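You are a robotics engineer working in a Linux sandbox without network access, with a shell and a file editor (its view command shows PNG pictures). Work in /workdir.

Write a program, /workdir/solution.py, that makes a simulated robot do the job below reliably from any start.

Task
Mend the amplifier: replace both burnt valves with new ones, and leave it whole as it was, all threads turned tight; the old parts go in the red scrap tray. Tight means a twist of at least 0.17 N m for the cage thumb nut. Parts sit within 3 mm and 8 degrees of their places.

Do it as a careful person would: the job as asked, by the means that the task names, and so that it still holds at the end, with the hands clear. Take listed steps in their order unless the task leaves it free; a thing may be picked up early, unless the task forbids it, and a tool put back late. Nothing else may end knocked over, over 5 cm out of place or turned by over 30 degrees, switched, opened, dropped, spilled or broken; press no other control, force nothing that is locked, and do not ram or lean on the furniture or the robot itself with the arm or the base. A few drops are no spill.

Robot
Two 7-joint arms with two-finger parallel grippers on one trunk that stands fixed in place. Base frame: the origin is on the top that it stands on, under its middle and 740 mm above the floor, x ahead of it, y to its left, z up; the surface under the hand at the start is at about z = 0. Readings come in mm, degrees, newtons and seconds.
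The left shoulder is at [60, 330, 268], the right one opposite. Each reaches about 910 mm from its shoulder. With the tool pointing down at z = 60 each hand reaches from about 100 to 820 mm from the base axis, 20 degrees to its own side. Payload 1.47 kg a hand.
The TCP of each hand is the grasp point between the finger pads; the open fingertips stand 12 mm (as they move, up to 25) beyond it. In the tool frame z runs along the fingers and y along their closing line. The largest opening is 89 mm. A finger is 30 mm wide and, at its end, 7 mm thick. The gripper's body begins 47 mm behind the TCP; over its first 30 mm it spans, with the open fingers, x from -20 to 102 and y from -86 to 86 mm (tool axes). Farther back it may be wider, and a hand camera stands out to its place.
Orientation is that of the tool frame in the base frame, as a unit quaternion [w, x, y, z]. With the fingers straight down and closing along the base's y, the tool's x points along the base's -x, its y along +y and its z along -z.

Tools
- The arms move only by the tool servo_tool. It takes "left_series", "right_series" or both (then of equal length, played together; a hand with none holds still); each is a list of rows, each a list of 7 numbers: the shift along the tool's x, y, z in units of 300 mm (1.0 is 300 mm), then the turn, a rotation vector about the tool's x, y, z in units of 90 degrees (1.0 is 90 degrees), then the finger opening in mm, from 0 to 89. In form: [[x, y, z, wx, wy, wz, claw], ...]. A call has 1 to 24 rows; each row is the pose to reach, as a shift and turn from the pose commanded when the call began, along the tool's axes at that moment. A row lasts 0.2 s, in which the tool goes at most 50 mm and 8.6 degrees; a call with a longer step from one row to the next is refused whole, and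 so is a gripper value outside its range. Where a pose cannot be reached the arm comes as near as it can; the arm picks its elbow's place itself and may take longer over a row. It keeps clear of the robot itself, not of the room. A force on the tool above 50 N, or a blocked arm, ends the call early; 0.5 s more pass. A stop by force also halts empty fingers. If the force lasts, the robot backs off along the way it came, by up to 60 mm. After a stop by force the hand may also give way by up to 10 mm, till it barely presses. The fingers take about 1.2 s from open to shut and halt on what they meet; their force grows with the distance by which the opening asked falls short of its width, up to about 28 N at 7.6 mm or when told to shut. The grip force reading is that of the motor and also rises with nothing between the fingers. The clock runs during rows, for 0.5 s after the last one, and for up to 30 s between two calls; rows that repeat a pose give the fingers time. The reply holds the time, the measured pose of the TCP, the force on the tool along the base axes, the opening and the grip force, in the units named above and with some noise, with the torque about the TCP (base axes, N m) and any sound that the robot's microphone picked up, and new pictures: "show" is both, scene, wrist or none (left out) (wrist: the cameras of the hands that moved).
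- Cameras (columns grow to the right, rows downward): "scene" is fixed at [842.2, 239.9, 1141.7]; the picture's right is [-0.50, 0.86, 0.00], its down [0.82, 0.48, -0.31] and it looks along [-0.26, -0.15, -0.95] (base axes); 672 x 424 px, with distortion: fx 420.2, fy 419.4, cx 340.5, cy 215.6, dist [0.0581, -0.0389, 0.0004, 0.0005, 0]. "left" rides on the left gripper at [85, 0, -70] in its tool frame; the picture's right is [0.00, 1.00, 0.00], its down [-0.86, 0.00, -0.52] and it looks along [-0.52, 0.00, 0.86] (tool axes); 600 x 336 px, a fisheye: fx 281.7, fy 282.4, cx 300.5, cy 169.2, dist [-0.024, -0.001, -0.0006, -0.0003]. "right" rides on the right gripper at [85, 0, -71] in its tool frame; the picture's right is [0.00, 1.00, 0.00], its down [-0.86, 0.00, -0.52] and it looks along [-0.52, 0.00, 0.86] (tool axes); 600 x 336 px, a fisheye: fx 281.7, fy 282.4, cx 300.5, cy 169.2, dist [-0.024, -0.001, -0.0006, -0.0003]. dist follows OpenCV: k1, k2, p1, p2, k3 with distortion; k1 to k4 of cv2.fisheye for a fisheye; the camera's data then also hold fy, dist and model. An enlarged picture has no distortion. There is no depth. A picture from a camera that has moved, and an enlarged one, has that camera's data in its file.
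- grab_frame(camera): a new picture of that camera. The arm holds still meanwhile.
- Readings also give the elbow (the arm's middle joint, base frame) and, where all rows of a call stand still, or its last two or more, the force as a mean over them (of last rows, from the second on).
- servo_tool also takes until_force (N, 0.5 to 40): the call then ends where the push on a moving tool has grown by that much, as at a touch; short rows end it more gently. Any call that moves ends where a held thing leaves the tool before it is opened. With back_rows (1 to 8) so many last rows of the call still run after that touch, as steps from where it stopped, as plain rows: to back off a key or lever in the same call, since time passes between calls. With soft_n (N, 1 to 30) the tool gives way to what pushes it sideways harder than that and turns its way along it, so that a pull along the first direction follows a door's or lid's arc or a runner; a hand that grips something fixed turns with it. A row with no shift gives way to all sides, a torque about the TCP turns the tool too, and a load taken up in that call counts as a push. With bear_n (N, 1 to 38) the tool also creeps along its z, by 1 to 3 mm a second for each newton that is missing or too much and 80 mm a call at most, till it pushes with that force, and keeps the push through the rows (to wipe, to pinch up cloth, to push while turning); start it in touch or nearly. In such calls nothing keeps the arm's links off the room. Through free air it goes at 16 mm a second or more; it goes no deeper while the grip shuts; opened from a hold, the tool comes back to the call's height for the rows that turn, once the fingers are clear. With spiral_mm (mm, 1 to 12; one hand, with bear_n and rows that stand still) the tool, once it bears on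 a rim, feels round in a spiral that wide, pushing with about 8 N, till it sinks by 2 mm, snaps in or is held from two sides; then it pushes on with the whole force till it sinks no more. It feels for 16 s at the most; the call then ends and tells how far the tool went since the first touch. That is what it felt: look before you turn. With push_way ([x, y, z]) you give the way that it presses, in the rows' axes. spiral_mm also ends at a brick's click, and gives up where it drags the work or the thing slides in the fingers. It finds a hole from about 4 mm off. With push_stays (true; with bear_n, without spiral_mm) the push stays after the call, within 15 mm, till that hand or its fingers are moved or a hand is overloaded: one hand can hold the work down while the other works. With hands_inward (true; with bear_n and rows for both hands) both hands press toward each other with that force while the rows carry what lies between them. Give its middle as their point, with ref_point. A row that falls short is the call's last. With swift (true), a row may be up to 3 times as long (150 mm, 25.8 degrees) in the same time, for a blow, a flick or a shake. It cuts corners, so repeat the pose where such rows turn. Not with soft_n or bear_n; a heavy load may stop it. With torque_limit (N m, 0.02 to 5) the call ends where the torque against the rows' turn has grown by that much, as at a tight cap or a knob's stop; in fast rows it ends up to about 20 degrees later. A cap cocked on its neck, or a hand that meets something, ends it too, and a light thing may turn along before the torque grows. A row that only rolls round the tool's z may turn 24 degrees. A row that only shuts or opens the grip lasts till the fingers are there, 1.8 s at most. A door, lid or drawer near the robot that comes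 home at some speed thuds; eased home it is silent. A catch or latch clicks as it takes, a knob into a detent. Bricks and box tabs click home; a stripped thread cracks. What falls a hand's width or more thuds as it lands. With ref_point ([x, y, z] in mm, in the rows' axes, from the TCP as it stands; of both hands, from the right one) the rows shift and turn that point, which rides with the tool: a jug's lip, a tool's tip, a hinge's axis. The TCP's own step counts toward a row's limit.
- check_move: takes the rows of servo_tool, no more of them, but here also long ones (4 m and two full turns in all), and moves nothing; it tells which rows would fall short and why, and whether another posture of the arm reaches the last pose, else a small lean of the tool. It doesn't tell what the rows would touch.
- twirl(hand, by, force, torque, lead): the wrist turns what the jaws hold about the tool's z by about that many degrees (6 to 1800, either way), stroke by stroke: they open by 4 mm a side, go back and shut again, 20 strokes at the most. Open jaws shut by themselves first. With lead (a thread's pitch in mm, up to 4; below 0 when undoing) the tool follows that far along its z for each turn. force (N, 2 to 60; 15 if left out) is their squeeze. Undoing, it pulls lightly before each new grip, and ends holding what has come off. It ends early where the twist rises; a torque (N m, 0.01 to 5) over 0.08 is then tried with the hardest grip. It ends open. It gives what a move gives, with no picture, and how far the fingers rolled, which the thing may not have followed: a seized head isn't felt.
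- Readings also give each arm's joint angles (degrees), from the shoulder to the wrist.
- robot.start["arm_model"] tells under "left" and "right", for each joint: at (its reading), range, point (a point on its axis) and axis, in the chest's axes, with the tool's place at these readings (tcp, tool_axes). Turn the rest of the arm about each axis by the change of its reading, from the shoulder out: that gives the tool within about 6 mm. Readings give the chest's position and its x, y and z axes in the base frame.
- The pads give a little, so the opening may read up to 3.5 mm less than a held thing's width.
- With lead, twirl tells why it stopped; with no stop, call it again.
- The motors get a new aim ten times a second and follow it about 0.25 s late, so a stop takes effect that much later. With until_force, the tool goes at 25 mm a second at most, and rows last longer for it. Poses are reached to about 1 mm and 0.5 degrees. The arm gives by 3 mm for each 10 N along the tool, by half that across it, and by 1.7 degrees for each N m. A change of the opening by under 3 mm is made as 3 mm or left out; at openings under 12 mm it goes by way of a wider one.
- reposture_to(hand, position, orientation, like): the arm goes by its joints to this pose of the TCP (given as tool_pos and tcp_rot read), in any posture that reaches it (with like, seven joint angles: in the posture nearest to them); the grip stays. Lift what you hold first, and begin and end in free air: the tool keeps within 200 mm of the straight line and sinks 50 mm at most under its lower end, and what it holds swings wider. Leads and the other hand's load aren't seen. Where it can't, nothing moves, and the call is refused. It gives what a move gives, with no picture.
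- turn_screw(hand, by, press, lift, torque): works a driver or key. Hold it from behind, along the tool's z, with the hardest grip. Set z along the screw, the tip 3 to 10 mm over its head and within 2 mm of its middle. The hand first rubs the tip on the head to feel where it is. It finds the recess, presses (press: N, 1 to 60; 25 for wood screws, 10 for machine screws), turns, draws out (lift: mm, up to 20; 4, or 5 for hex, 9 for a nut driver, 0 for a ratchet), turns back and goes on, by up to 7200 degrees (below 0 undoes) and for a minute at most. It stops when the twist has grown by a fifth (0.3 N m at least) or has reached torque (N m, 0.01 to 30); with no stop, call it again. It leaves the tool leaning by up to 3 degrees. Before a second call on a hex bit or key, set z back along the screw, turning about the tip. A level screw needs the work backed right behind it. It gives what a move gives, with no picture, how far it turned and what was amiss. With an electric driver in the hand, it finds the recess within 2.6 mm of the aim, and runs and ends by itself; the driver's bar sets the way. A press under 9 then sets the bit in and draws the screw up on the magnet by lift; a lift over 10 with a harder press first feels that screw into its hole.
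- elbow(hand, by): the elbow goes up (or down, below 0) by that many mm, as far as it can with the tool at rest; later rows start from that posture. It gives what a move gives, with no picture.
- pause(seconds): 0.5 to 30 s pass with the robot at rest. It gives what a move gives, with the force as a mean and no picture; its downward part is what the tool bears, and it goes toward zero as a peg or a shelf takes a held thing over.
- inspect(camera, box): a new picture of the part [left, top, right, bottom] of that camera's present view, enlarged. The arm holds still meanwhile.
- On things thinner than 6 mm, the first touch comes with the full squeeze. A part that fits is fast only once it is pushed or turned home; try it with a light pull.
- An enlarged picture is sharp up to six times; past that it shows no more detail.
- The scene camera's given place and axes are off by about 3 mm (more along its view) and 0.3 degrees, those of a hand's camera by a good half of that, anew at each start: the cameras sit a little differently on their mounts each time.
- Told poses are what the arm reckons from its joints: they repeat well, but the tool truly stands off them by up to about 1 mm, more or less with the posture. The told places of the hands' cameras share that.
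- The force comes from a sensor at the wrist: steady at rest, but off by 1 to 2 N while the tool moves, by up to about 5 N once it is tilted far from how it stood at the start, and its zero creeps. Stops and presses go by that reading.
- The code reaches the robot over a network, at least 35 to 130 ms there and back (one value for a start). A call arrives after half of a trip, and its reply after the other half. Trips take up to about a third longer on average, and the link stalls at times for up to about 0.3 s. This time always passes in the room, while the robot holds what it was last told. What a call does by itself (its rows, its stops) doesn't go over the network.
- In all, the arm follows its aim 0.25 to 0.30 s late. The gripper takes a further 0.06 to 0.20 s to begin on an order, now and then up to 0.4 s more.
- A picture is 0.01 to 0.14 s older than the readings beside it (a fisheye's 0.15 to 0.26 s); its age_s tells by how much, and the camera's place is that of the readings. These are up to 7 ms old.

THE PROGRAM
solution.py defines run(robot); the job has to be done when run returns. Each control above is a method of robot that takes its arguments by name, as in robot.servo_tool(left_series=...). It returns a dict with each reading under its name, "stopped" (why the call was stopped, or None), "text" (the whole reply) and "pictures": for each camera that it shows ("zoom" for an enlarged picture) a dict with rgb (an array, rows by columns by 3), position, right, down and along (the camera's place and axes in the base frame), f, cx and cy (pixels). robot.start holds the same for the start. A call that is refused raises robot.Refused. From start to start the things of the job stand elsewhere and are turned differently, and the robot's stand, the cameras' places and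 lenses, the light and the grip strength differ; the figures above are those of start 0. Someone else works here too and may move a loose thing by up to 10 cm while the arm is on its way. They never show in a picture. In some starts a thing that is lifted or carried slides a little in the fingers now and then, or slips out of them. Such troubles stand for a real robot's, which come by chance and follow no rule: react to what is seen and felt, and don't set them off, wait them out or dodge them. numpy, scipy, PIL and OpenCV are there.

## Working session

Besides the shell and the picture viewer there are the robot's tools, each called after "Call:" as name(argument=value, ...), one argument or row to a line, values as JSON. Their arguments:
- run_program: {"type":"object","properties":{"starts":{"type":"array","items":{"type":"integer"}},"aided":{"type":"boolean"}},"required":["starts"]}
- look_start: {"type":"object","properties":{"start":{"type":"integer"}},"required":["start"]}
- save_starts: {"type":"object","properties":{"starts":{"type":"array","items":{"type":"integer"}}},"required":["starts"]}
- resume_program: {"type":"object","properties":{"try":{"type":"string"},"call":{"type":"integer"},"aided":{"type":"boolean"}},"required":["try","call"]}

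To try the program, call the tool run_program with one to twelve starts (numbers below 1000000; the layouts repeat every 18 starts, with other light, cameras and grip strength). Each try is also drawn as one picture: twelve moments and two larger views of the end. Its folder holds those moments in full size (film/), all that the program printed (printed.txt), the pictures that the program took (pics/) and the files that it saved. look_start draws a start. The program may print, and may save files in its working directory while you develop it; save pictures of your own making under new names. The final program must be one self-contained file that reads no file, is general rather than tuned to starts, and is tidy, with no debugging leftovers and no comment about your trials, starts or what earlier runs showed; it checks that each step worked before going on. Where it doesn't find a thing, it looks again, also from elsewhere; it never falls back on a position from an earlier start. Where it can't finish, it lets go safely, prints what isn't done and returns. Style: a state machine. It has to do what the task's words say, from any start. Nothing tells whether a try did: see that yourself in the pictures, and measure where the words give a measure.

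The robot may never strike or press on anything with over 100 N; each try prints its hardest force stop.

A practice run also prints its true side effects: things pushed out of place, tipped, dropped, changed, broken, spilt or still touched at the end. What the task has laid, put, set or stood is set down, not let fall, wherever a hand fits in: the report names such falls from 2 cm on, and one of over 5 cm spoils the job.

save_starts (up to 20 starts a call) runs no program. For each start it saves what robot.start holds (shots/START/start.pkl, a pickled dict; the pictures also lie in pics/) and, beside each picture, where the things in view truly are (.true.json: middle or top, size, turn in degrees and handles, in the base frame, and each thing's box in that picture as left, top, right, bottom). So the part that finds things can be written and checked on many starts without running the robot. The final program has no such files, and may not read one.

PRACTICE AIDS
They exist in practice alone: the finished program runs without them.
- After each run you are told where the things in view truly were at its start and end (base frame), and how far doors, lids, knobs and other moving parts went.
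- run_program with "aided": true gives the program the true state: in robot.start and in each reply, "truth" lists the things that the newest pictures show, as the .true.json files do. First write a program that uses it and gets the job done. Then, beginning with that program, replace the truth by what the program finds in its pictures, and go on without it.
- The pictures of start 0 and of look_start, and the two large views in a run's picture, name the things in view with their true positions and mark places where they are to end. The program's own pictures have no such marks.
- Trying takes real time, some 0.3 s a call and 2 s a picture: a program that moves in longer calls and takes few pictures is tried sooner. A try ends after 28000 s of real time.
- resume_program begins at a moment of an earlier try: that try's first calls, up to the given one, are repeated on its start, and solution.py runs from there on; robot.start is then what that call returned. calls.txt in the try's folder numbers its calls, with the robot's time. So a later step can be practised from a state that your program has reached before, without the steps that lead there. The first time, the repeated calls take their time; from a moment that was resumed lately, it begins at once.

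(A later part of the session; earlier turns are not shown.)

```bash
cd /workdir && sed -n 300,486p src/i_job.py
```

```text
    def park(self):
        """Sets a nut or the cage on bare table. A nut leaves the cage its place, and is laid flat if it is on edge."""
        hand, room, part, reserved = self.hand, self.room, self.part, []
        topples = on_edge(part.hold)
        if not topples:
            hand.see_load()
        if part is not room.cage and room.cage.state == "fitted":
            hold = from_above(flat_pose(0, 0, 0), CAGE_GRIP, 0).inverse()
            reserved = [cage_box(place) for place in itertools.islice(self.left.parkings(room.cage, hold), 1)]
        tool = hand.fly_to_parking(hand.toppling_hold() if topples else part.hold, reserved)
        if topples:
            hand.move(tool, step=6)
            hand.let_go("missing", 45)
        else:
            hand.set_down(tool, "loose")
            part.pose = flat_pose(*part.pose.p[:2], part.pose.yaw)
        return "choose"

    def fetch_part(self):
        """Decides how to take a loose nut or the cage; the right hand helps with a nut that the left cannot get at."""
        part, self.purpose = self.part, None
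        if part.kind == "cage":
            self.hand, self.grip = self.left, not leans(part.pose) and self.left.upright_grip(part)
            return "lift_part" if self.grip else "rescue_cage"
        for self.hand in self.hands:
            self.grip = self.hand.upright_grip(part)
            if self.grip:
                return "lift_part"
        if part.state != "stray":
            raise Setback(f"the {part.name} lies where no hand can take it")
        part.state = "loose"
        return "choose"

    def lift_part(self):
        hand, part, (tool, gape) = self.hand, self.part, self.grip
        if part is self.room.cage:
            slack, width, leeway = [4, 4, 0, 0, 0, 3], CAGE_WIDTH, 3.5
        elif on_edge(part.pose):
            slack, width, leeway = [0, 3, 3, 5, 0, 0], (NUT_WIDTH + NUT_HEIGHT) / 2, 10
        else:
            slack, width, leeway = [4, 4, 0, 0, 0, 0], NUT_WIDTH, 3.5
        hand.other.go_home()
        hand.fly(tool.advanced(-50), gape)
        pose = hand.sight(part, part.pose, slack) if hand.has_in_view(part) else part.pose
        if pose is None:
            part.state = "missing"
            return "choose"
        hand.take(part, pose, pose * part.pose.inverse() * tool, width, leeway)
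        hand.move(hand.aim.advanced(-40), step=15)
        return "choose"

    def rescue_cage(self):
        """Takes a cage that has tumbled, or stands out of the left hand's way, wherever it can be held."""
        cage = self.part
        for self.hand in self.nearest(cage.pose.p):
            for tool, width in itertools.islice(self.hand.rescue_grips(cage.pose), 12):
                self.hand.other.go_home()
                self.hand.go_home()
                if self.hand.try_flight(tool.advanced(-60), width + 20):
                    self.hand.take(cage, cage.pose, tool, width)
                    self.purpose = "stand_cage" if can_stand(cage.hold.inverse()) else "pass_cage"
                    self.hand.draw_out(50, 8)
                    return "choose"
        return "plan_drag"

    def plan_drag(self):
        """Seeks a way to slide the cage to where it can be taken, or else toward open table."""
        cage, strokes = self.part, []
        self.room.vacate(cage, cage.pose)
        if levelled(cage.pose) and abs(cage.pose.R[2, 0]) < 0.5 and self.visits["drag_cage"] < 6:
            for self.hand in self.nearest(cage.pose.p):
                for self.stroke, end in itertools.islice(self.hand.dragging_strokes(), 100):
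                    if any(next(hand.rescue_grips(end), None) for hand in self.hands):
                        return "drag_cage"
                    strokes.append((norm(end(CAGE_MIDDLE) - cage.pose(CAGE_MIDDLE)), self.hand, self.stroke))
        if not strokes:
            raise Setback("the cage lies where no hand can take it")
        _, self.hand, self.stroke = max(strokes, key=lambda stroke: stroke[0])
        return "drag_cage"

    def drag_cage(self):
        hand, cage, tools = self.hand, self.part, self.stroke
        hand.other.go_home()
        hand.fly(tools[0].moved(EZ * 40), 89)
        hand.line_up(tools[0].moved(EZ * 12))
        if not hand.feel(tools[0].moved(-EZ * 8), 2, 3):
            raise Setback("the fingertips do not meet the cage")
        start = hand.aim
        ways = [hand.line(a, b, 89, 12.5, 8.58) for a, b in zip(tools[::3], tools[3::3])]
        hand.play([(start, 89)] * 3 + [(pose.moved(start.p - tools[0].p), 89) for way in ways for pose, _ in way],
                  bear_n=12, push_way=(-start.R[2]).tolist())
        cage.pose = hand.aim * start.inverse() * cage.pose
        hand.move(hand.aim.moved(EZ * 15), hand.aim.moved(EZ * 50), step=8)
        return "find_again"

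    def pass_cage(self):
        """One hand holds the cage out; the other takes it by its top."""
        giver, taker, cage = self.hand, self.hand.other, self.part
        plan = giver.cage_handover(cage.hold.inverse(), cage.width)
        if plan is None:
            raise Setback("the other hand cannot take the cage over")
        pose, grip = plan
        taker.go_home()
        giver.fly(pose * cage.hold.inverse())
        giver.check_cage()
        taker.fly((pose * grip).advanced(-70), 80)
        pose = taker.sight(cage, pose, [5, 5, 5, 4, 4, 4]) or pose
        taker.take_over(cage, pose, pose * grip, CAGE_WIDTH)
        self.purpose = "stand_cage"
        giver.go_home()
        return "choose"

    def stand_cage(self):
        self.hand.set_down(self.hand.fly_to_parking(self.part.hold), "loose")
        return "find_again"

    def fit_cage(self):
        hand, room, cage = self.left, self.room, self.part
        seat = room.amplifier * cage.seat
        self.right.go_home()
        hand.fly((seat * cage.hold.inverse()).moved(EZ * 122))
        hand.see_load()
        tool = seat * cage.hold.inverse()
        hand.move(tool.moved(EZ * 122))
        if hand.feel(tool.moved(EZ * 22), 5) or not hand.lower_onto(seat):
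            hand.move(tool.moved(EZ * 122), step=15)
            raise Setback("the cage does not go onto its posts")
        hand.let_go("mended", 60, 20)
        return "check_seat"

    def fit_nut(self):
        hand, room, nut = self.left, self.room, self.part
        nut.seat = room.free_seats(nut)[0]
        seat = room.amplifier * nut.seat
        hand.fly(from_above(seat, NUT_GRIP + 48, hand.outward(seat.p) - seat.yaw))
        self.stroke = hand.wind_up(1)
        hand.grip(hand.claw, rest=1)
        hand.see_load()
        fit = fit_outline([hand.camera.close_up(seat(EZ * 6), 14)], stud_outline, seat, [2.5, 2.5, 0, 0, 0, 0])
        if fit.support < 0.4:
            raise Setback("the post is not where it was")
        went_in = hand.lower_onto(Pose(fit.pose.p, turn(EZ, (hand.aim * nut.hold).yaw)))
        rise, held = hand.height_over(seat), nut.hold.inverse()
        if not went_in or rise <= 2 and self.visits["take_nut_edge"] >= 6:
            hand.move(hand.aim.advanced(-30))
            raise Setback("the thumb nut does not find its thread")
        if rise <= 2:
            return "take_nut_edge"
        nut.rise = rise
        if norm(held.p - EZ * NUT_GRIP) > 2.5 or angle_between(held.R[:, 2], -EZ) > 3.5:
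            hand.let_go("started", 45, 8)
            return "choose"
        nut.state, hand.load = "started", None
        return "screw_down"

    def take_nut_edge(self):
        """A nut that slides over its thread is upside down. Takes it anew so that a part of it stands out sideways."""
        hand, nut = self.left, self.part
        pose = flat_pose(*(hand.pose * nut.hold).p[:2], hand.aim.yaw + 180, CAGE_TOP)
        hand.let_go("fitted", 15, 10)
        hand.take(nut, pose, by_the_edge(pose, 4), NUT_WIDTH)
        hand.draw_out(20, 5)
        return "turn_nut_over"

    def turn_nut_over(self):
        """The right hand takes the nut by its faces and rolls half a turn."""
        giver, taker, nut = self.left, self.right, self.part
        giver.fly(TURNOVER * nut.hold.inverse())
        giver.see_load()
        pose, tips = giver.pose * nut.hold, PAD_HALF + nut.hold(EZ * NUT_HEIGHT / 2)[0] + FINGER_GAP
        if tips > 9.5:
            raise Setback("too little of the thumb nut stands out")
        tool = pose * Pose((tips + fingertip(NUT_HEIGHT), 0, NUT_HEIGHT / 2), axes_from(-EX, EY))
        taker.fly(tool.advanced(-45), NUT_HEIGHT + 14)
        taker.take_over(nut, pose, tool, NUT_HEIGHT)
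        taker.play(taker.rolls(taker.aim, math.copysign(180, sum(taker.roll_room())), taker.claw))
        nut.hold *= Pose(EZ * NUT_HEIGHT, turn(EX, 180))
        self.purpose = "turn_over"
        return "take_nut_back"

    def take_nut_back(self):
        giver, taker, nut = self.right, self.left, self.part
        giver.fly(TURNOVER * nut.hold.inverse())
        pose, reach = giver.pose * nut.hold, nut.hold.p[2] - fingertip(NUT_HEIGHT) - FINGER_GAP
        taker.fly(by_the_edge(pose, reach).advanced(-45), NUT_WIDTH + 14)
        seen = taker.sight(nut, pose, [3, 4, 0, 0, 0, 0])
        giver.check_load()
```

```bash
cd /workdir && grep -l "measure:" runs/*/printed.txt | while read f; do echo "$f: $(grep -c 'measure:' $f) $(grep 'measure:' $f | head -2 | tr '\n' '|')"; done; cat src/e27.py; grep -n "mount_error\|calib" runs/0*/trace.txt | cut -c1-200 | tail -40
```

```text
runs/025_start92/printed.txt: 5 measure: a post of the amplifier is not where it was|measure: the amplifier's posts do not match|
runs/025_start98/printed.txt: 1 measure: a post of the amplifier is not where it was|
runs/037_start182/printed.txt: 1 measure: a post of the amplifier is not where it was|
runs/057_start184/printed.txt: 2 measure: the amplifier's posts do not match|measure: a post of the amplifier is not where it was|


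MAX_SETBACKS = 5
_fcs, _flc, _tr = fit_cage_shape, fit_loose_cage, top_roughness
def fit_cage_shape(*a):
    t = time.time(); r = _fcs(*a); note(f'      shape {r[1]:.2f} mid {r[0](CAGE_MIDDLE).round()} {P(r[0])} {time.time()-t:.0f}s'); return r
def top_roughness(*a):
    r = _tr(*a); note(f'      roughness {r:.3f} z {a[1].R[:,2].round(2)}'); return r
def fit_loose_cage(*a):
    r = _flc(*a); note('      cage', r and (r(CAGE_MIDDLE).round(1), P(r))); return r
def fresh_job(robot):
    start = dict(robot.start); start['pictures'] = {c: robot.grab_frame(camera=c)['pictures'][c] for c in ('scene', 'left', 'right')}
    class R:
        def __getattr__(s, k): return start if k == 'start' else getattr(robot, k)
    job = Job(R()); JOB[:] = [job]; return job
def run(robot):
    job = fresh_job(robot); room = job.room
    SETUP(job, room)
    job.step('survey'); state = 'measure'
    while state:
        state = job.step(state)
def SETUP(job, room):
    room.cage.state, room.cage.pose = 'missing', flat_pose(310, 235, 165, 0)
    for p, at in zip(room.nuts, ((459, 296), (651, 224))): p.state, p.pose = 'loose', flat_pose(*at, 0)
    for p, at in zip(room.burnt, ((585, 376, 60), (665, 381, 90))): p.state, p.pose = 'scrapped', flat_pose(*at) * resting_valve(-2, 3)
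    for p, s in zip(room.new, room.sockets): p.state, p.seat = 'mended', s
STOP_AT = ('fit_nut',)
runs/035_start144/trace.txt:47:     fit mount_error nut_outline sup 0.85 seen 1.00 moved [0.2, -1.4, 2.6] 0.0deg -> [526.6,234.0,145.1] yaw 88.2 z[0.0,-0.0,1.0]
runs/035_start144/trace.txt:48:     fit mount_error nut_outline sup 0.87 seen 1.00 moved [-0.4, -1.3, -3.0] 0.0deg -> [527.1,235.1,139.5] yaw 88.2 z[-0.0,0.0,1.0]
runs/035_start144/trace.txt:49:     fit mount_error nut_outline sup 0.96 seen 1.00 moved [-0.4, -0.7, -4.7] 0.0deg -> [527.1,235.6,137.8] yaw 88.2 z[-0.0,-0.0,1.0]
runs/035_start144/trace.txt:50:      mount_error [ 0.31 -0.08 -1.59]
runs/035_start144/trace.txt:215:     fit mount_error block_outline sup 1.00 seen 1.00 moved [0.2, -0.9, 2.8] 0.1deg -> [622.1,-130.5,2.8] yaw 94.5 z[0.0,-0.0,1.0]
runs/035_start144/trace.txt:216:     fit mount_error block_outline sup 1.00 seen 1.00 moved [-0.8, 0.8, 2.8] 0.1deg -> [622.1,-126.8,2.8] yaw 94.5 z[0.0,-0.0,1.0]
runs/035_start144/trace.txt:217:     fit mount_error block_outline sup 1.00 seen 1.00 moved [0.2, 0.2, 2.8] 0.1deg -> [622.1,-127.4,2.8] yaw 94.5 z[0.0,-0.0,1.0]
runs/035_start144/trace.txt:218:      mount_error [-1.05 -0.58  1.75]
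runs/035_start150/trace.txt:47:     fit mount_error nut_outline sup 0.81 seen 1.00 moved [-0.2, -1.7, 2.5] 0.0deg -> [567.6,128.7,145.0] yaw 98.1 z[0.0,-0.0,1.0]
runs/035_start150/trace.txt:48:     fit mount_error nut_outline sup 0.85 seen 1.00 moved [0.2, -0.8, -2.2] 0.0deg -> [569.0,130.6,140.3] yaw 98.1 z[0.0,-0.0,1.0]
runs/035_start150/trace.txt:49:     fit mount_error nut_outline sup 0.95 seen 1.00 moved [0.1, -0.6, -4.4] 0.0deg -> [568.9,130.8,138.1] yaw 98.1 z[0.0,-0.0,1.0]
runs/035_start150/trace.txt:50:      mount_error [-0.19 -0.29 -1.37]
runs/035_start150/trace.txt:221:     fit mount_error block_outline sup 0.79 seen 1.00 moved [0.2, -2.6, 4.6] 0.3deg -> [600.1,-260.0,4.6] yaw 86.5 z[0.0,0.0,1.0]
runs/035_start150/trace.txt:222:     fit mount_error block_outline sup 0.79 seen 1.00 moved [0.3, 1.8, 4.6] 0.1deg -> [598.2,-255.6,4.6] yaw 86.4 z[0.0,-0.0,1.0]
runs/035_start150/trace.txt:223:     fit mount_error block_outline sup 0.80 seen 1.00 moved [-0.3, -0.4, 4.1] 0.2deg -> [598.6,-255.8,4.1] yaw 86.5 z[0.0,0.0,1.0]
runs/035_start150/trace.txt:224:      mount_error [-2.1   0.55  4.21]
runs/051_start190/trace.txt:76:     fit mount_error post_outline sup 0.93 seen 1.00 moved [0.1, 0.7, -0.3] 0.0deg -> [519.6,143.1,142.2] yaw 67.9 z[0.0,0.0,1.0]
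runs/051_start190/trace.txt:77:     fit mount_error post_outline sup 0.94 seen 1.00 moved [-0.1, 0.3, -1.2] 0.0deg -> [521.5,141.7,141.3] yaw 67.9 z[0.0,-0.0,1.0]
runs/051_start190/trace.txt:78:     fit mount_error post_outline sup 0.71 seen 1.00 moved [0.9, 0.2, 5.9] 0.0deg -> [521.5,143.6,148.4] yaw 67.9 z[0.0,-0.0,1.0]
runs/051_start190/trace.txt:79:      mount_error [-0.63 -0.92  0.72]
runs/052_start174/trace.txt:74:     fit mount_error post_outline sup 0.98 seen 0.96 moved [0.2, 1.1, -0.9] 0.0deg -> [538.5,205.8,141.6] yaw 82.0 z[-0.0,-0.0,1.0]
runs/052_start174/trace.txt:75:     fit mount_error post_outline sup 0.96 seen 1.00 moved [-0.5, -0.4, -0.8] 0.0deg -> [538.8,211.3,141.7] yaw 82.0 z[-0.0,0.0,1.0]
runs/052_start174/trace.txt:76:     fit mount_error post_outline sup 0.75 seen 1.00 moved [0.5, 0.2, 5.0] 0.0deg -> [538.8,211.9,147.5] yaw 82.0 z[-0.0,0.0,1.0]
runs/052_start174/trace.txt:77:      mount_error [-2.71  0.54 -0.88]
runs/053_start174/trace.txt:44:     fit mount_error post_outline sup 0.97 seen 0.98 moved [-0.0, 0.6, -0.4] 0.0deg -> [538.2,206.4,142.1] yaw 82.0 z[0.0,0.0,1.0]
runs/053_start174/trace.txt:45:     fit mount_error post_outline sup 0.98 seen 1.00 moved [0.2, -0.5, -1.2] 0.0deg -> [538.4,210.3,141.3] yaw 82.0 z[0.0,0.0,1.0]
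runs/053_start174/trace.txt:46:     fit mount_error post_outline sup 0.72 seen 1.00 moved [-0.3, 0.3, 3.4] 0.0deg -> [539.0,212.1,145.9] yaw 82.0 z[0.0,-0.0,1.0]
runs/053_start174/trace.txt:47:      mount_error [-3.39  0.33  1.59]
runs/055_start200/trace.txt:45:     fit mount_error stud_outline sup 0.95 seen 1.00 moved [0.1, 0.5, -0.4] 0.0deg -> [547.2,153.9,142.1] yaw 101.9 z[-0.0,-0.0,1.0]
runs/055_start200/trace.txt:46:     fit mount_error stud_outline sup 0.91 seen 1.00 moved [-0.7, -1.1, -1.2] 0.0deg -> [548.4,151.4,141.3] yaw 101.9 z[0.0,-0.0,1.0]
runs/055_start200/trace.txt:47:     fit mount_error stud_outline sup 0.81 seen 1.00 moved [0.1, 0.2, 1.6] 0.0deg -> [549.1,152.7,144.1] yaw 101.9 z[0.0,-0.0,1.0]
runs/055_start200/trace.txt:48:      mount_error [-0.21 -1.07  1.12]
runs/056_start200/trace.txt:45:     fit mount_error stud_outline sup 0.95 seen 1.00 moved [0.3, 0.2, -0.1] 0.0deg -> [547.4,154.3,142.4] yaw 102.2 z[0.0,-0.0,1.0]
runs/056_start200/trace.txt:46:     fit mount_error stud_outline sup 0.89 seen 1.00 moved [-0.9, -1.8, -2.1] 0.0deg -> [548.2,151.3,140.4] yaw 102.2 z[-0.0,0.0,1.0]
runs/056_start200/trace.txt:47:     fit mount_error stud_outline sup 0.84 seen 1.00 moved [0.2, 0.2, 1.6] 0.0deg -> [549.3,152.3,144.1] yaw 102.2 z[-0.0,-0.0,1.0]
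runs/056_start200/trace.txt:48:      mount_error [ 0.77 -1.08 -0.31]
runs/057_start184/trace.txt:44:     fit mount_error post_outline sup 0.71 seen 0.93 moved [2.3, 4.9, -11.3] 0.0deg -> [499.3,102.4,131.2] yaw 84.6 z[0.0,-0.0,1.0]
runs/057_start184/trace.txt:45:     fit mount_error post_outline sup 0.99 seen 1.00 moved [1.7, 3.3, 6.9] 0.0deg -> [500.7,109.8,149.4] yaw 84.6 z[0.0,-0.0,1.0]
runs/057_start184/trace.txt:46:     fit mount_error post_outline sup 0.90 seen 1.00 moved [0.2, 0.7, 6.1] 0.0deg -> [499.2,106.2,148.6] yaw 84.6 z[0.0,-0.0,1.0]
runs/057_start184/trace.txt:47:      mount_error [-4.22  0.92 -0.47]
```

```bash
cd /workdir && cut -c1-190 runs/057_start184/trace.txt | head -120
```

```text
== survey (call 0) real 1505s ['loose', 'loose', 'missing', 'scrapped', 'scrapped', 'mended', 'mended']
     truth [('valve cag',[237,191,46],168,0),('new valve',[493,13,84],85,0),('new valve',[498,65,84],85,0),('cage thum',[459,296,6],158,0),('cage thum',[651,224,6],143,0),('burnt val',[665,3
#1 t=680.5 (4r) servo l[7] [420.1,380.0,360.6] F[-0.5,0.2,0.8] T[-0.03,-0.07,0.0] op 88.8/0.0 j[-12,-22,4,-9]
#2 t=682.6 (4r) servo r[7] [579.4,-302.8,387.2] F[-0.3,0.3,-0.5] T[-0.04,-0.05,0.01] op 88.8/0.1 j[7,10,-4,92]
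#3 t=682.6 (2r) inspe right
#4 t=684.8 (2r) servo r[7] [419.2,-380.1,360.0] F[-0.2,0.3,-0.3] T[-0.04,-0.02,0.0] op 88.8/0.2 j[9,-23,-13,-3]
#5 t=687.0 (3r) servo l[8] [560.7,162.7,388.0] F[-0.5,0.1,0.9] T[0.0,-0.08,0.0] op 88.8/0.0 j[-3,13,26,112]
#6 t=687.0 (1r) inspe left
#7 t=689.8 (3r) servo l[10] [600.7,482.8,386.7] F[-0.7,-0.1,0.8] T[0.02,-0.1,-0.01] op 88.8/0.1 j[-27,22,16,77]
#8 t=689.8 (1r) inspe left
#9 t=689.8 (1r) grab_ scene
     fit furnish <lambda> sup 0.88 seen 1.00 moved [4.6, -2.6, 0.0] 0.6deg -> [497.6,36.4,0.0] yaw 84.6 z[0.0,-0.0,1.0]
     fit furnish <lambda> sup 0.87 seen 1.00 moved [-0.8, -0.5, -0.0] 0.2deg -> [492.2,38.5,-0.0] yaw 84.2 z[-0.0,-0.0,1.0]
     fit furnish <lambda> sup 0.83 seen 1.00 moved [-0.7, 5.1, -0.0] 0.2deg -> [492.3,44.1,-0.0] yaw 84.2 z[-0.0,-0.0,1.0]
     fit furnish <lambda> sup 0.87 seen 1.00 moved [1.8, 0.1, -0.0] 0.4deg -> [494.8,39.1,-0.0] yaw 84.4 z[-0.0,0.0,1.0]
     fit furnish <lambda> sup 0.60 seen 0.25 moved [-4.3, 1.0, -0.0] 0.6deg -> [260.7,214.0,-0.0] yaw -21.4 z[-0.0,0.0,1.0]
     fit furnish <lambda> sup 0.44 seen 0.95 moved [-0.4, -0.1, -0.0] 0.3deg -> [264.6,212.9,-0.0] yaw -21.7 z[-0.0,-0.0,1.0]
     fit furnish <lambda> sup 0.45 seen 0.77 moved [8.7, 4.2, -0.0] 0.6deg -> [273.7,217.2,-0.0] yaw -22.6 z[-0.0,-0.0,1.0]
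     fit furnish <lambda> sup 0.40 seen 0.94 moved [-0.6, -1.6, -0.0] 1.3deg -> [264.4,211.4,-0.0] yaw -20.7 z[-0.0,-0.0,1.0]
     fit furnish tray_outline sup 0.99 seen 1.00 moved [1.0, -10.4, 0.0] 0.8deg -> [611.0,367.6,0.0] yaw 96.8 z[0.0,-0.0,1.0]
     fit furnish tray_outline sup 0.76 seen 1.00 moved [0.6, -1.8, -0.0] 0.3deg -> [610.6,376.2,-0.0] yaw 96.3 z[0.0,-0.0,1.0]
     fit furnish tray_outline sup 0.91 seen 1.00 moved [-1.4, 6.3, 0.0] 0.0deg -> [608.6,384.3,0.0] yaw 96.0 z[0.0,-0.0,1.0]
     fit furnish tray_outline sup 0.91 seen 1.00 moved [3.1, 0.2, 0.0] 0.4deg -> [613.1,378.2,0.0] yaw 96.4 z[0.0,-0.0,1.0]
     fit furnish tray_outline sup 0.46 seen 0.19 moved [-0.7, 1.8, -0.0] 0.1deg -> [213.3,181.8,-0.0] yaw 105.9 z[0.0,-0.0,1.0]
     fit furnish tray_outline sup 0.64 seen 1.00 moved [0.2, -2.4, 0.0] 0.7deg -> [214.2,177.6,0.0] yaw 105.3 z[0.0,-0.0,1.0]
     fit furnish tray_outline sup 0.55 seen 0.73 moved [9.1, -4.3, 0.0] 0.3deg -> [223.1,175.7,0.0] yaw 105.7 z[0.0,0.0,1.0]
     fit furnish tray_outline sup 0.60 seen 1.00 moved [-0.2, 0.5, -0.0] 4.6deg -> [213.8,180.5,-0.0] yaw 101.4 z[0.0,-0.0,1.0]
     fit furnish block_outline sup 1.00 seen 1.00 moved [3.7, 0.3, -0.0] 1.7deg -> [622.7,-287.7,-0.0] yaw 86.3 z[0.0,-0.0,1.0]
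     fit furnish block_outline sup 0.99 seen 1.00 moved [-2.0, 4.7, -0.0] 1.6deg -> [617.0,-283.3,-0.0] yaw 86.4 z[-0.0,-0.0,1.0]
     fit furnish block_outline sup 0.99 seen 1.00 moved [-2.2, 7.5, -0.0] 0.1deg -> [616.8,-280.5,-0.0] yaw 87.9 z[0.0,-0.0,1.0]
     fit furnish block_outline sup 1.00 seen 1.00 moved [2.0, 0.2, 0.0] 1.7deg -> [621.0,-287.8,0.0] yaw 86.3 z[0.0,-0.0,1.0]
     fit furnish block_outline sup 0.41 seen 1.00 moved [4.4, -0.3, -0.0] 0.9deg -> [374.4,464.7,-0.0] yaw 89.1 z[0.0,0.0,1.0]
     fit furnish block_outline sup 0.63 seen 0.86 moved [-1.1, 0.5, 0.0] 0.4deg -> [368.9,465.5,0.0] yaw 90.4 z[-0.0,0.0,1.0]
     fit furnish block_outline sup 0.65 seen 1.00 moved [-0.6, 3.2, 0.0] 1.1deg -> [369.4,468.2,0.0] yaw 88.9 z[0.0,-0.0,1.0]
     fit furnish block_outline sup 0.59 seen 1.00 moved [0.1, 2.0, -0.0] 1.9deg -> [370.1,467.0,-0.0] yaw 88.1 z[-0.0,0.0,1.0]
== measure (call 9) real 1528s ['loose', 'loose', 'missing', 'scrapped', 'scrapped', 'mended', 'mended']
     truth [('valve cag',[237,191,46],168,0),('new valve',[493,13,84],85,0),('new valve',[498,65,84],85,0),('cage thum',[459,296,6],158,0),('cage thum',[651,224,6],143,0),('burnt val',[665,3
#10 t=695.5 (7r) servo l[13] [501.3,108.7,216.0] F[-0.4,-0.1,0.8] T[0.03,-0.05,0.0] op 88.8/0.0 j[-11,6,39,-87]
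#11 t=695.5 (1r) inspe left
#12 t=698.6 (5r) servo l[11] [498.8,102.5,216.3] F[-0.2,0.0,0.7] T[0.0,-0.03,-0.01] op 88.8/0.0 j[1,6,27,93]
#13 t=698.6 (1r) inspe left
#14 t=700.2 (2r) servo l[4] [468.6,43.6,239.6] F[-0.4,0.1,0.8] T[0.02,-0.04,-0.02] op 88.8/0.0 j[6,6,30,100]
#15 t=700.2 (1r) inspe left
     fit mount_error post_outline sup 0.71 seen 0.93 moved [2.3, 4.9, -11.3] 0.0deg -> [499.3,102.4,131.2] yaw 84.6 z[0.0,-0.0,1.0]
     fit mount_error post_outline sup 0.99 seen 1.00 moved [1.7, 3.3, 6.9] 0.0deg -> [500.7,109.8,149.4] yaw 84.6 z[0.0,-0.0,1.0]
     fit mount_error post_outline sup 0.90 seen 1.00 moved [0.2, 0.7, 6.1] 0.0deg -> [499.2,106.2,148.6] yaw 84.6 z[0.0,-0.0,1.0]
      mount_error [-4.22  0.92 -0.47]
     fit measure post_outline sup 0.86 seen 0.96 moved [-0.0, -0.2, -0.0] 0.0deg -> [497.6,101.5,142.5] yaw 84.6 z[0.0,0.0,1.0]
#16 t=704.2 (4r) servo l[5] [448.3,-33.8,248.6] F[-0.5,0.1,0.8] T[0.0,-0.06,-0.01] op 88.8/0.0 j[4,15,44,56]
#17 t=704.2 (1r) inspe left
#18 t=706.4 (4r) servo l[7] [483.6,9.1,248.5] F[-0.5,0.1,0.8] T[-0.01,-0.07,-0.02] op 88.8/0.1 j[-11,18,55,-37]
#19 t=708.3 (4r) repos l[0] [483.9,10.3,246.3] F[-0.4,0.3,0.8] T[-0.04,-0.06,-0.01] op 88.8/0.0 j[38,11,-1,-48]
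#20 t=708.3 (1r) inspe left
     fit measure post_outline sup 0.60 seen 1.00 moved [-0.6, -0.8, 0.0] 0.0deg -> [486.6,-28.8,142.5] yaw 84.6 z[0.0,0.0,1.0]
!! SETBACK measure
== recover (call 20) real 1561s ['loose', 'loose', 'missing', 'scrapped', 'scrapped', 'mended', 'mended']
     truth [('valve cag',[237,191,46],168,0),('new valve',[493,13,84],85,0),('new valve',[498,65,84],85,0),('cage thum',[459,296,6],158,0),('cage thum',[651,224,6],143,0),('burnt val',[665,3
#21 t=710.2 (2r) servo l[2] [483.7,10.1,246.2] F[-0.5,0.3,0.8] T[-0.04,-0.07,0.0] op 88.8/0.1 j[38,11,-1,-48]
#22 t=711.2 (1r) servo r[2] [419.6,-379.8,360.0] F[-0.3,0.3,-0.2] T[-0.02,-0.03,0.01] op 88.8/0.0 j[9,-23,-13,-3]
== survey (call 22) real 1565s ['loose', 'loose', 'missing', 'scrapped', 'scrapped', 'mended', 'mended']
     truth [('valve cag',[237,191,46],168,0),('new valve',[493,13,84],85,0),('new valve',[498,65,84],85,0),('cage thum',[459,296,6],158,0),('cage thum',[651,224,6],143,0),('burnt val',[665,3
#23 t=714.1 (5r) servo l[11] [419.3,380.0,360.1] F[-0.7,0.1,0.9] T[0.01,-0.09,-0.01] op 88.8/0.2 j[12,-23,-16,-2]
#24 t=716.2 (2r) servo r[7] [579.6,-302.9,387.3] F[-0.4,0.2,-0.4] T[-0.01,-0.05,0.01] op 88.8/0.1 j[6,10,-4,92]
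#25 t=716.2 (1r) inspe right
#26 t=718.3 (2r) servo r[7] [419.1,-379.6,360.2] F[-0.3,0.2,-0.7] T[-0.02,-0.04,0.01] op 88.8/0.2 j[8,-23,-12,-3]
#27 t=720.6 (2r) servo l[8] [560.4,162.8,385.6] F[-0.3,0.2,0.5] T[-0.02,-0.04,0.0] op 88.8/0.0 j[16,12,2,109]
#28 t=720.6 (1r) inspe left
#29 t=723.4 (4r) servo l[10] [600.5,483.3,386.1] F[-0.6,-0.1,0.4] T[0.02,-0.08,-0.01] op 88.8/0.1 j[-8,21,-12,72]
#30 t=723.4 (1r) inspe left
#31 t=723.4 (1r) grab_ scene
     fit furnish <lambda> sup 0.17 seen 0.88 moved [-0.2, -0.1, 0.0] 1.1deg -> [411.8,-561.1,0.0] yaw 32.9 z[-0.0,-0.0,1.0]
     fit furnish <lambda> sup 0.52 seen 1.00 moved [-5.8, 8.2, -0.0] 2.0deg -> [406.2,-552.8,-0.0] yaw 36.0 z[-0.0,0.0,1.0]
     fit furnish <lambda> sup 0.63 seen 0.14 moved [-1.9, -1.0, -0.0] 0.7deg -> [410.1,-562.0,-0.0] yaw 33.3 z[0.0,0.0,1.0]
     fit furnish <lambda> sup 0.41 seen 0.80 moved [1.2, -1.6, -0.0] 1.5deg -> [413.2,-562.6,-0.0] yaw 32.5 z[-0.0,-0.0,1.0]
     fit furnish <lambda> sup 0.18 seen 0.85 moved [-1.5, 1.7, -0.0] 1.2deg -> [407.5,-535.3,-0.0] yaw 52.8 z[-0.0,-0.0,1.0]
     fit furnish <lambda> sup 0.47 seen 1.00 moved [1.2, -1.2, -0.0] 2.6deg -> [410.2,-538.2,-0.0] yaw 51.4 z[-0.0,-0.0,1.0]
     fit furnish <lambda> sup 0.40 seen 0.36 moved [-0.6, 10.6, -0.0] 1.3deg -> [408.4,-526.4,-0.0] yaw 55.3 z[-0.0,-0.0,1.0]
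     fit furnish <lambda> sup 0.41 seen 0.83 moved [6.3, -3.0, -0.0] 2.5deg -> [415.3,-540.0,-0.0] yaw 56.5 z[-0.0,-0.0,1.0]
     fit furnish <lambda> sup 0.90 seen 1.00 moved [3.8, -2.4, 0.0] 0.1deg -> [497.4,36.5,0.0] yaw 84.7 z[0.0,-0.0,1.0]
     fit furnish <lambda> sup 0.89 seen 1.00 moved [-1.1, -4.4, -0.0] 0.2deg -> [492.5,34.4,-0.0] yaw 84.4 z[0.0,-0.0,1.0]
     fit furnish <lambda> sup 0.84 seen 1.00 moved [-0.9, -2.6, -0.0] 0.2deg -> [492.7,36.2,-0.0] yaw 84.4 z[0.0,-0.0,1.0]
     fit furnish <lambda> sup 0.85 seen 1.00 moved [1.3, 0.3, -0.0] 0.2deg -> [494.8,39.1,-0.0] yaw 84.4 z[0.0,-0.0,1.0]
     fit furnish tray_outline sup 0.97 seen 1.00 moved [4.1, -3.9, -0.0] 0.1deg -> [611.1,368.1,-0.0] yaw 95.9 z[0.0,-0.0,1.0]
     fit furnish tray_outline sup 0.77 seen 1.00 moved [3.7, 0.1, -0.0] 0.4deg -> [610.7,372.1,-0.0] yaw 96.4 z[-0.0,-0.0,1.0]
     fit furnish tray_outline sup 0.97 seen 1.00 moved [1.1, 7.5, -0.0] 0.3deg -> [608.1,379.5,-0.0] yaw 95.7 z[-0.0,0.0,1.0]
     fit furnish tray_outline sup 0.90 seen 1.00 moved [6.1, 6.1, 0.0] 0.3deg -> [613.1,378.1,0.0] yaw 96.3 z[0.0,-0.0,1.0]
     fit furnish tray_outline sup 0.00 seen 0.00 moved [0.0, 0.0, 0.0] 0.0deg -> [184.0,198.0,0.0] yaw 98.0 z[0.0,0.0,1.0]
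     fit furnish tray_outline sup 0.43 seen 0.97 moved [-0.1, 3.6, -0.0] 0.8deg -> [183.9,201.6,-0.0] yaw 98.8 z[-0.0,0.0,1.0]
     fit furnish tray_outline sup 0.62 seen 0.74 moved [-1.6, -5.6, -0.0] 0.2deg -> [182.4,192.4,-0.0] yaw 98.2 z[0.0,-0.0,1.0]
     fit furnish tray_outline sup 0.58 seen 0.96 moved [0.1, 5.6, -0.0] 0.9deg -> [184.1,203.6,-0.0] yaw 98.9 z[0.0,0.0,1.0]
     fit furnish tray_outline sup 0.97 seen 1.00 moved [3.3, -6.3, 0.0] 0.7deg -> [611.2,367.9,0.0] yaw 96.0 z[0.0,-0.0,1.0]
     fit furnish tray_outline sup 0.77 seen 1.00 moved [2.8, -2.1, -0.0] 0.4deg -> [610.7,372.1,-0.0] yaw 96.3 z[0.0,-0.0,1.0]
     fit furnish tray_outline sup 0.99 seen 1.00 moved [1.1, 5.3, -0.0] 0.5deg -> [608.9,379.5,-0.0] yaw 96.3 z[0.0,0.0,1.0]
     fit furnish tray_outline sup 0.90 seen 1.00 moved [5.2, 4.0, -0.0] 0.5deg -> [613.1,378.2,-0.0] yaw 96.3 z[0.0,-0.0,1.0]
     fit furnish block_outline sup 1.00 seen 1.00 moved [3.6, 0.4, -0.0] 1.3deg -> [622.6,-287.6,-0.0] yaw 86.7 z[0.0,-0.0,1.0]
     fit furnish block_outline sup 0.99 seen 1.00 moved [-1.5, 0.7, 0.0] 0.5deg -> [617.5,-287.3,0.0] yaw 87.5 z[0.0,-0.0,1.0]
     fit furnish block_outline sup 0.99 seen 1.00 moved [-1.0, 1.1, 0.0] 0.7deg -> [618.0,-286.9,0.0] yaw 87.3 z[0.0,-0.0,1.0]
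     fit furnish block_outline sup 1.00 seen 1.00 moved [2.0, 0.3, -0.0] 1.7deg -> [621.0,-287.7,-0.0] yaw 86.3 z[0.0,-0.0,1.0]
     fit furnish block_outline sup 0.63 seen 0.84 moved [9.1, 11.5, -0.0] 1.6deg -> [238.1,488.5,-0.0] yaw 84.4 z[-0.0,-0.0,1.0]
     fit furnish block_outline sup 0.60 seen 0.81 moved [-2.8, -1.6, -0.0] 2.6deg -> [226.2,475.4,-0.0] yaw 88.6 z[-0.0,-0.0,1.0]
     fit furnish block_outline sup 0.39 seen 1.00 moved [-3.3, 0.6, -0.0] 0.4deg -> [225.7,477.6,-0.0] yaw 86.4 z[0.0,0.0,1.0]
     fit furnish block_outline sup 0.53 seen 1.00 moved [-4.6, -2.0, -0.0] 1.7deg -> [224.4,475.0,-0.0] yaw 87.7 z[-0.0,0.0,1.0]
     fit furnish block_outline sup 1.00 seen 1.00 moved [3.6, 0.8, -0.0] 0.3deg -> [622.6,-287.7,-0.0] yaw 86.6 z[0.0,-0.0,1.0]
     fit furnish block_outline sup 0.99 seen 1.00 moved [-1.5, 1.1, 0.0] 1.1deg -> [617.5,-287.4,-0.0] yaw 87.4 z[0.0,-0.0,1.0]
     fit furnish block_outline sup 0.99 seen 1.00 moved [-1.1, 1.7, -0.0] 0.7deg -> [617.9,-286.8,-0.0] yaw 87.0 z[0.0,-0.0,1.0]
     fit furnish block_outline sup 1.00 seen 1.00 moved [2.0, 0.8, -0.0] 0.0deg -> [621.0,-287.7,-0.0] yaw 86.3 z[0.0,-0.0,1.0]
== search_seats (call 31) real 1586s ['loose', 'loose', 'missing', 'scrapped', 'scrapped', 'mended', 'mended']
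     truth [('valve cag',[237,191,46],168,0),('new valve',[493,13,84],85,0),('new valve',[498,65,84],85,0),('cage thum',[459,296,6],158,0),('cage thum',[651,224,6],143,0),('burnt val',[665,3
== search_near (call 31) real 1586s ['loose', 'loose', 'missing', 'scrapped', 'scrapped', 'mended', 'mended']
     truth [('valve cag',[237,191,46],168,0),('new valve',[493,13,84],85,0),('new valve',[498,65,84],85,0),('cage thum',[459,296,6],158,0),('cage thum',[651,224,6],143,0),('burnt val',[665,3
#32 t=729.2 (6r) servo l[11] [322.5,255.8,314.1] F[-0.4,0.0,0.9] T[0.03,-0.04,-0.01] op 88.8/0.1 j[11,-41,4,72]
#33 t=729.2 (1r) inspe left
#34 t=732.2 (3r) servo l[11] [305.3,210.9,314.0] F[-0.3,0.2,0.9] T[-0.02,-0.03,0.0] op 88.8/0.1 j[57,-45,-21,-58]
#35 t=733.6 (2r) repos l[0] [304.8,210.7,314.5] F[-0.6,0.2,1.1] T[-0.01,-0.09,-0.02] op 88.8/0.0 j[26,-41,0,-74]
#36 t=733.6 (1r) inspe left
      likely cage [[282, 187, 0], [246, 187, 0], [182, 199, 0], [214, 195, 0], [270, 159, 0], [238, 155, 0], [194, 171, 0], [150, 187, 0]]
#37 t=736.9 (3r) servo l[12] [264.9,173.8,243.3] F[-0.5,0.1,0.9] T[-0.01,-0.08,0.01] op 88.8/0.0 j[-8,-55,34,46]
#38 t=738.6 (2r) repos l[0] [264.8,173.8,243.3] F[-0.5,0.1,0.9] T[0.0,-0.07,0.0] op 88.8/0.1 j[35,-45,2,73]
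#39 t=738.6 (1r) inspe left
#40 t=742.8 (5r) servo l[17] [286.7,208.6,243.6] F[-0.6,0.2,1.0] T[-0.02,-0.09,-0.01] op 88.8/0.1 j[73,-55,-33,-46]
```

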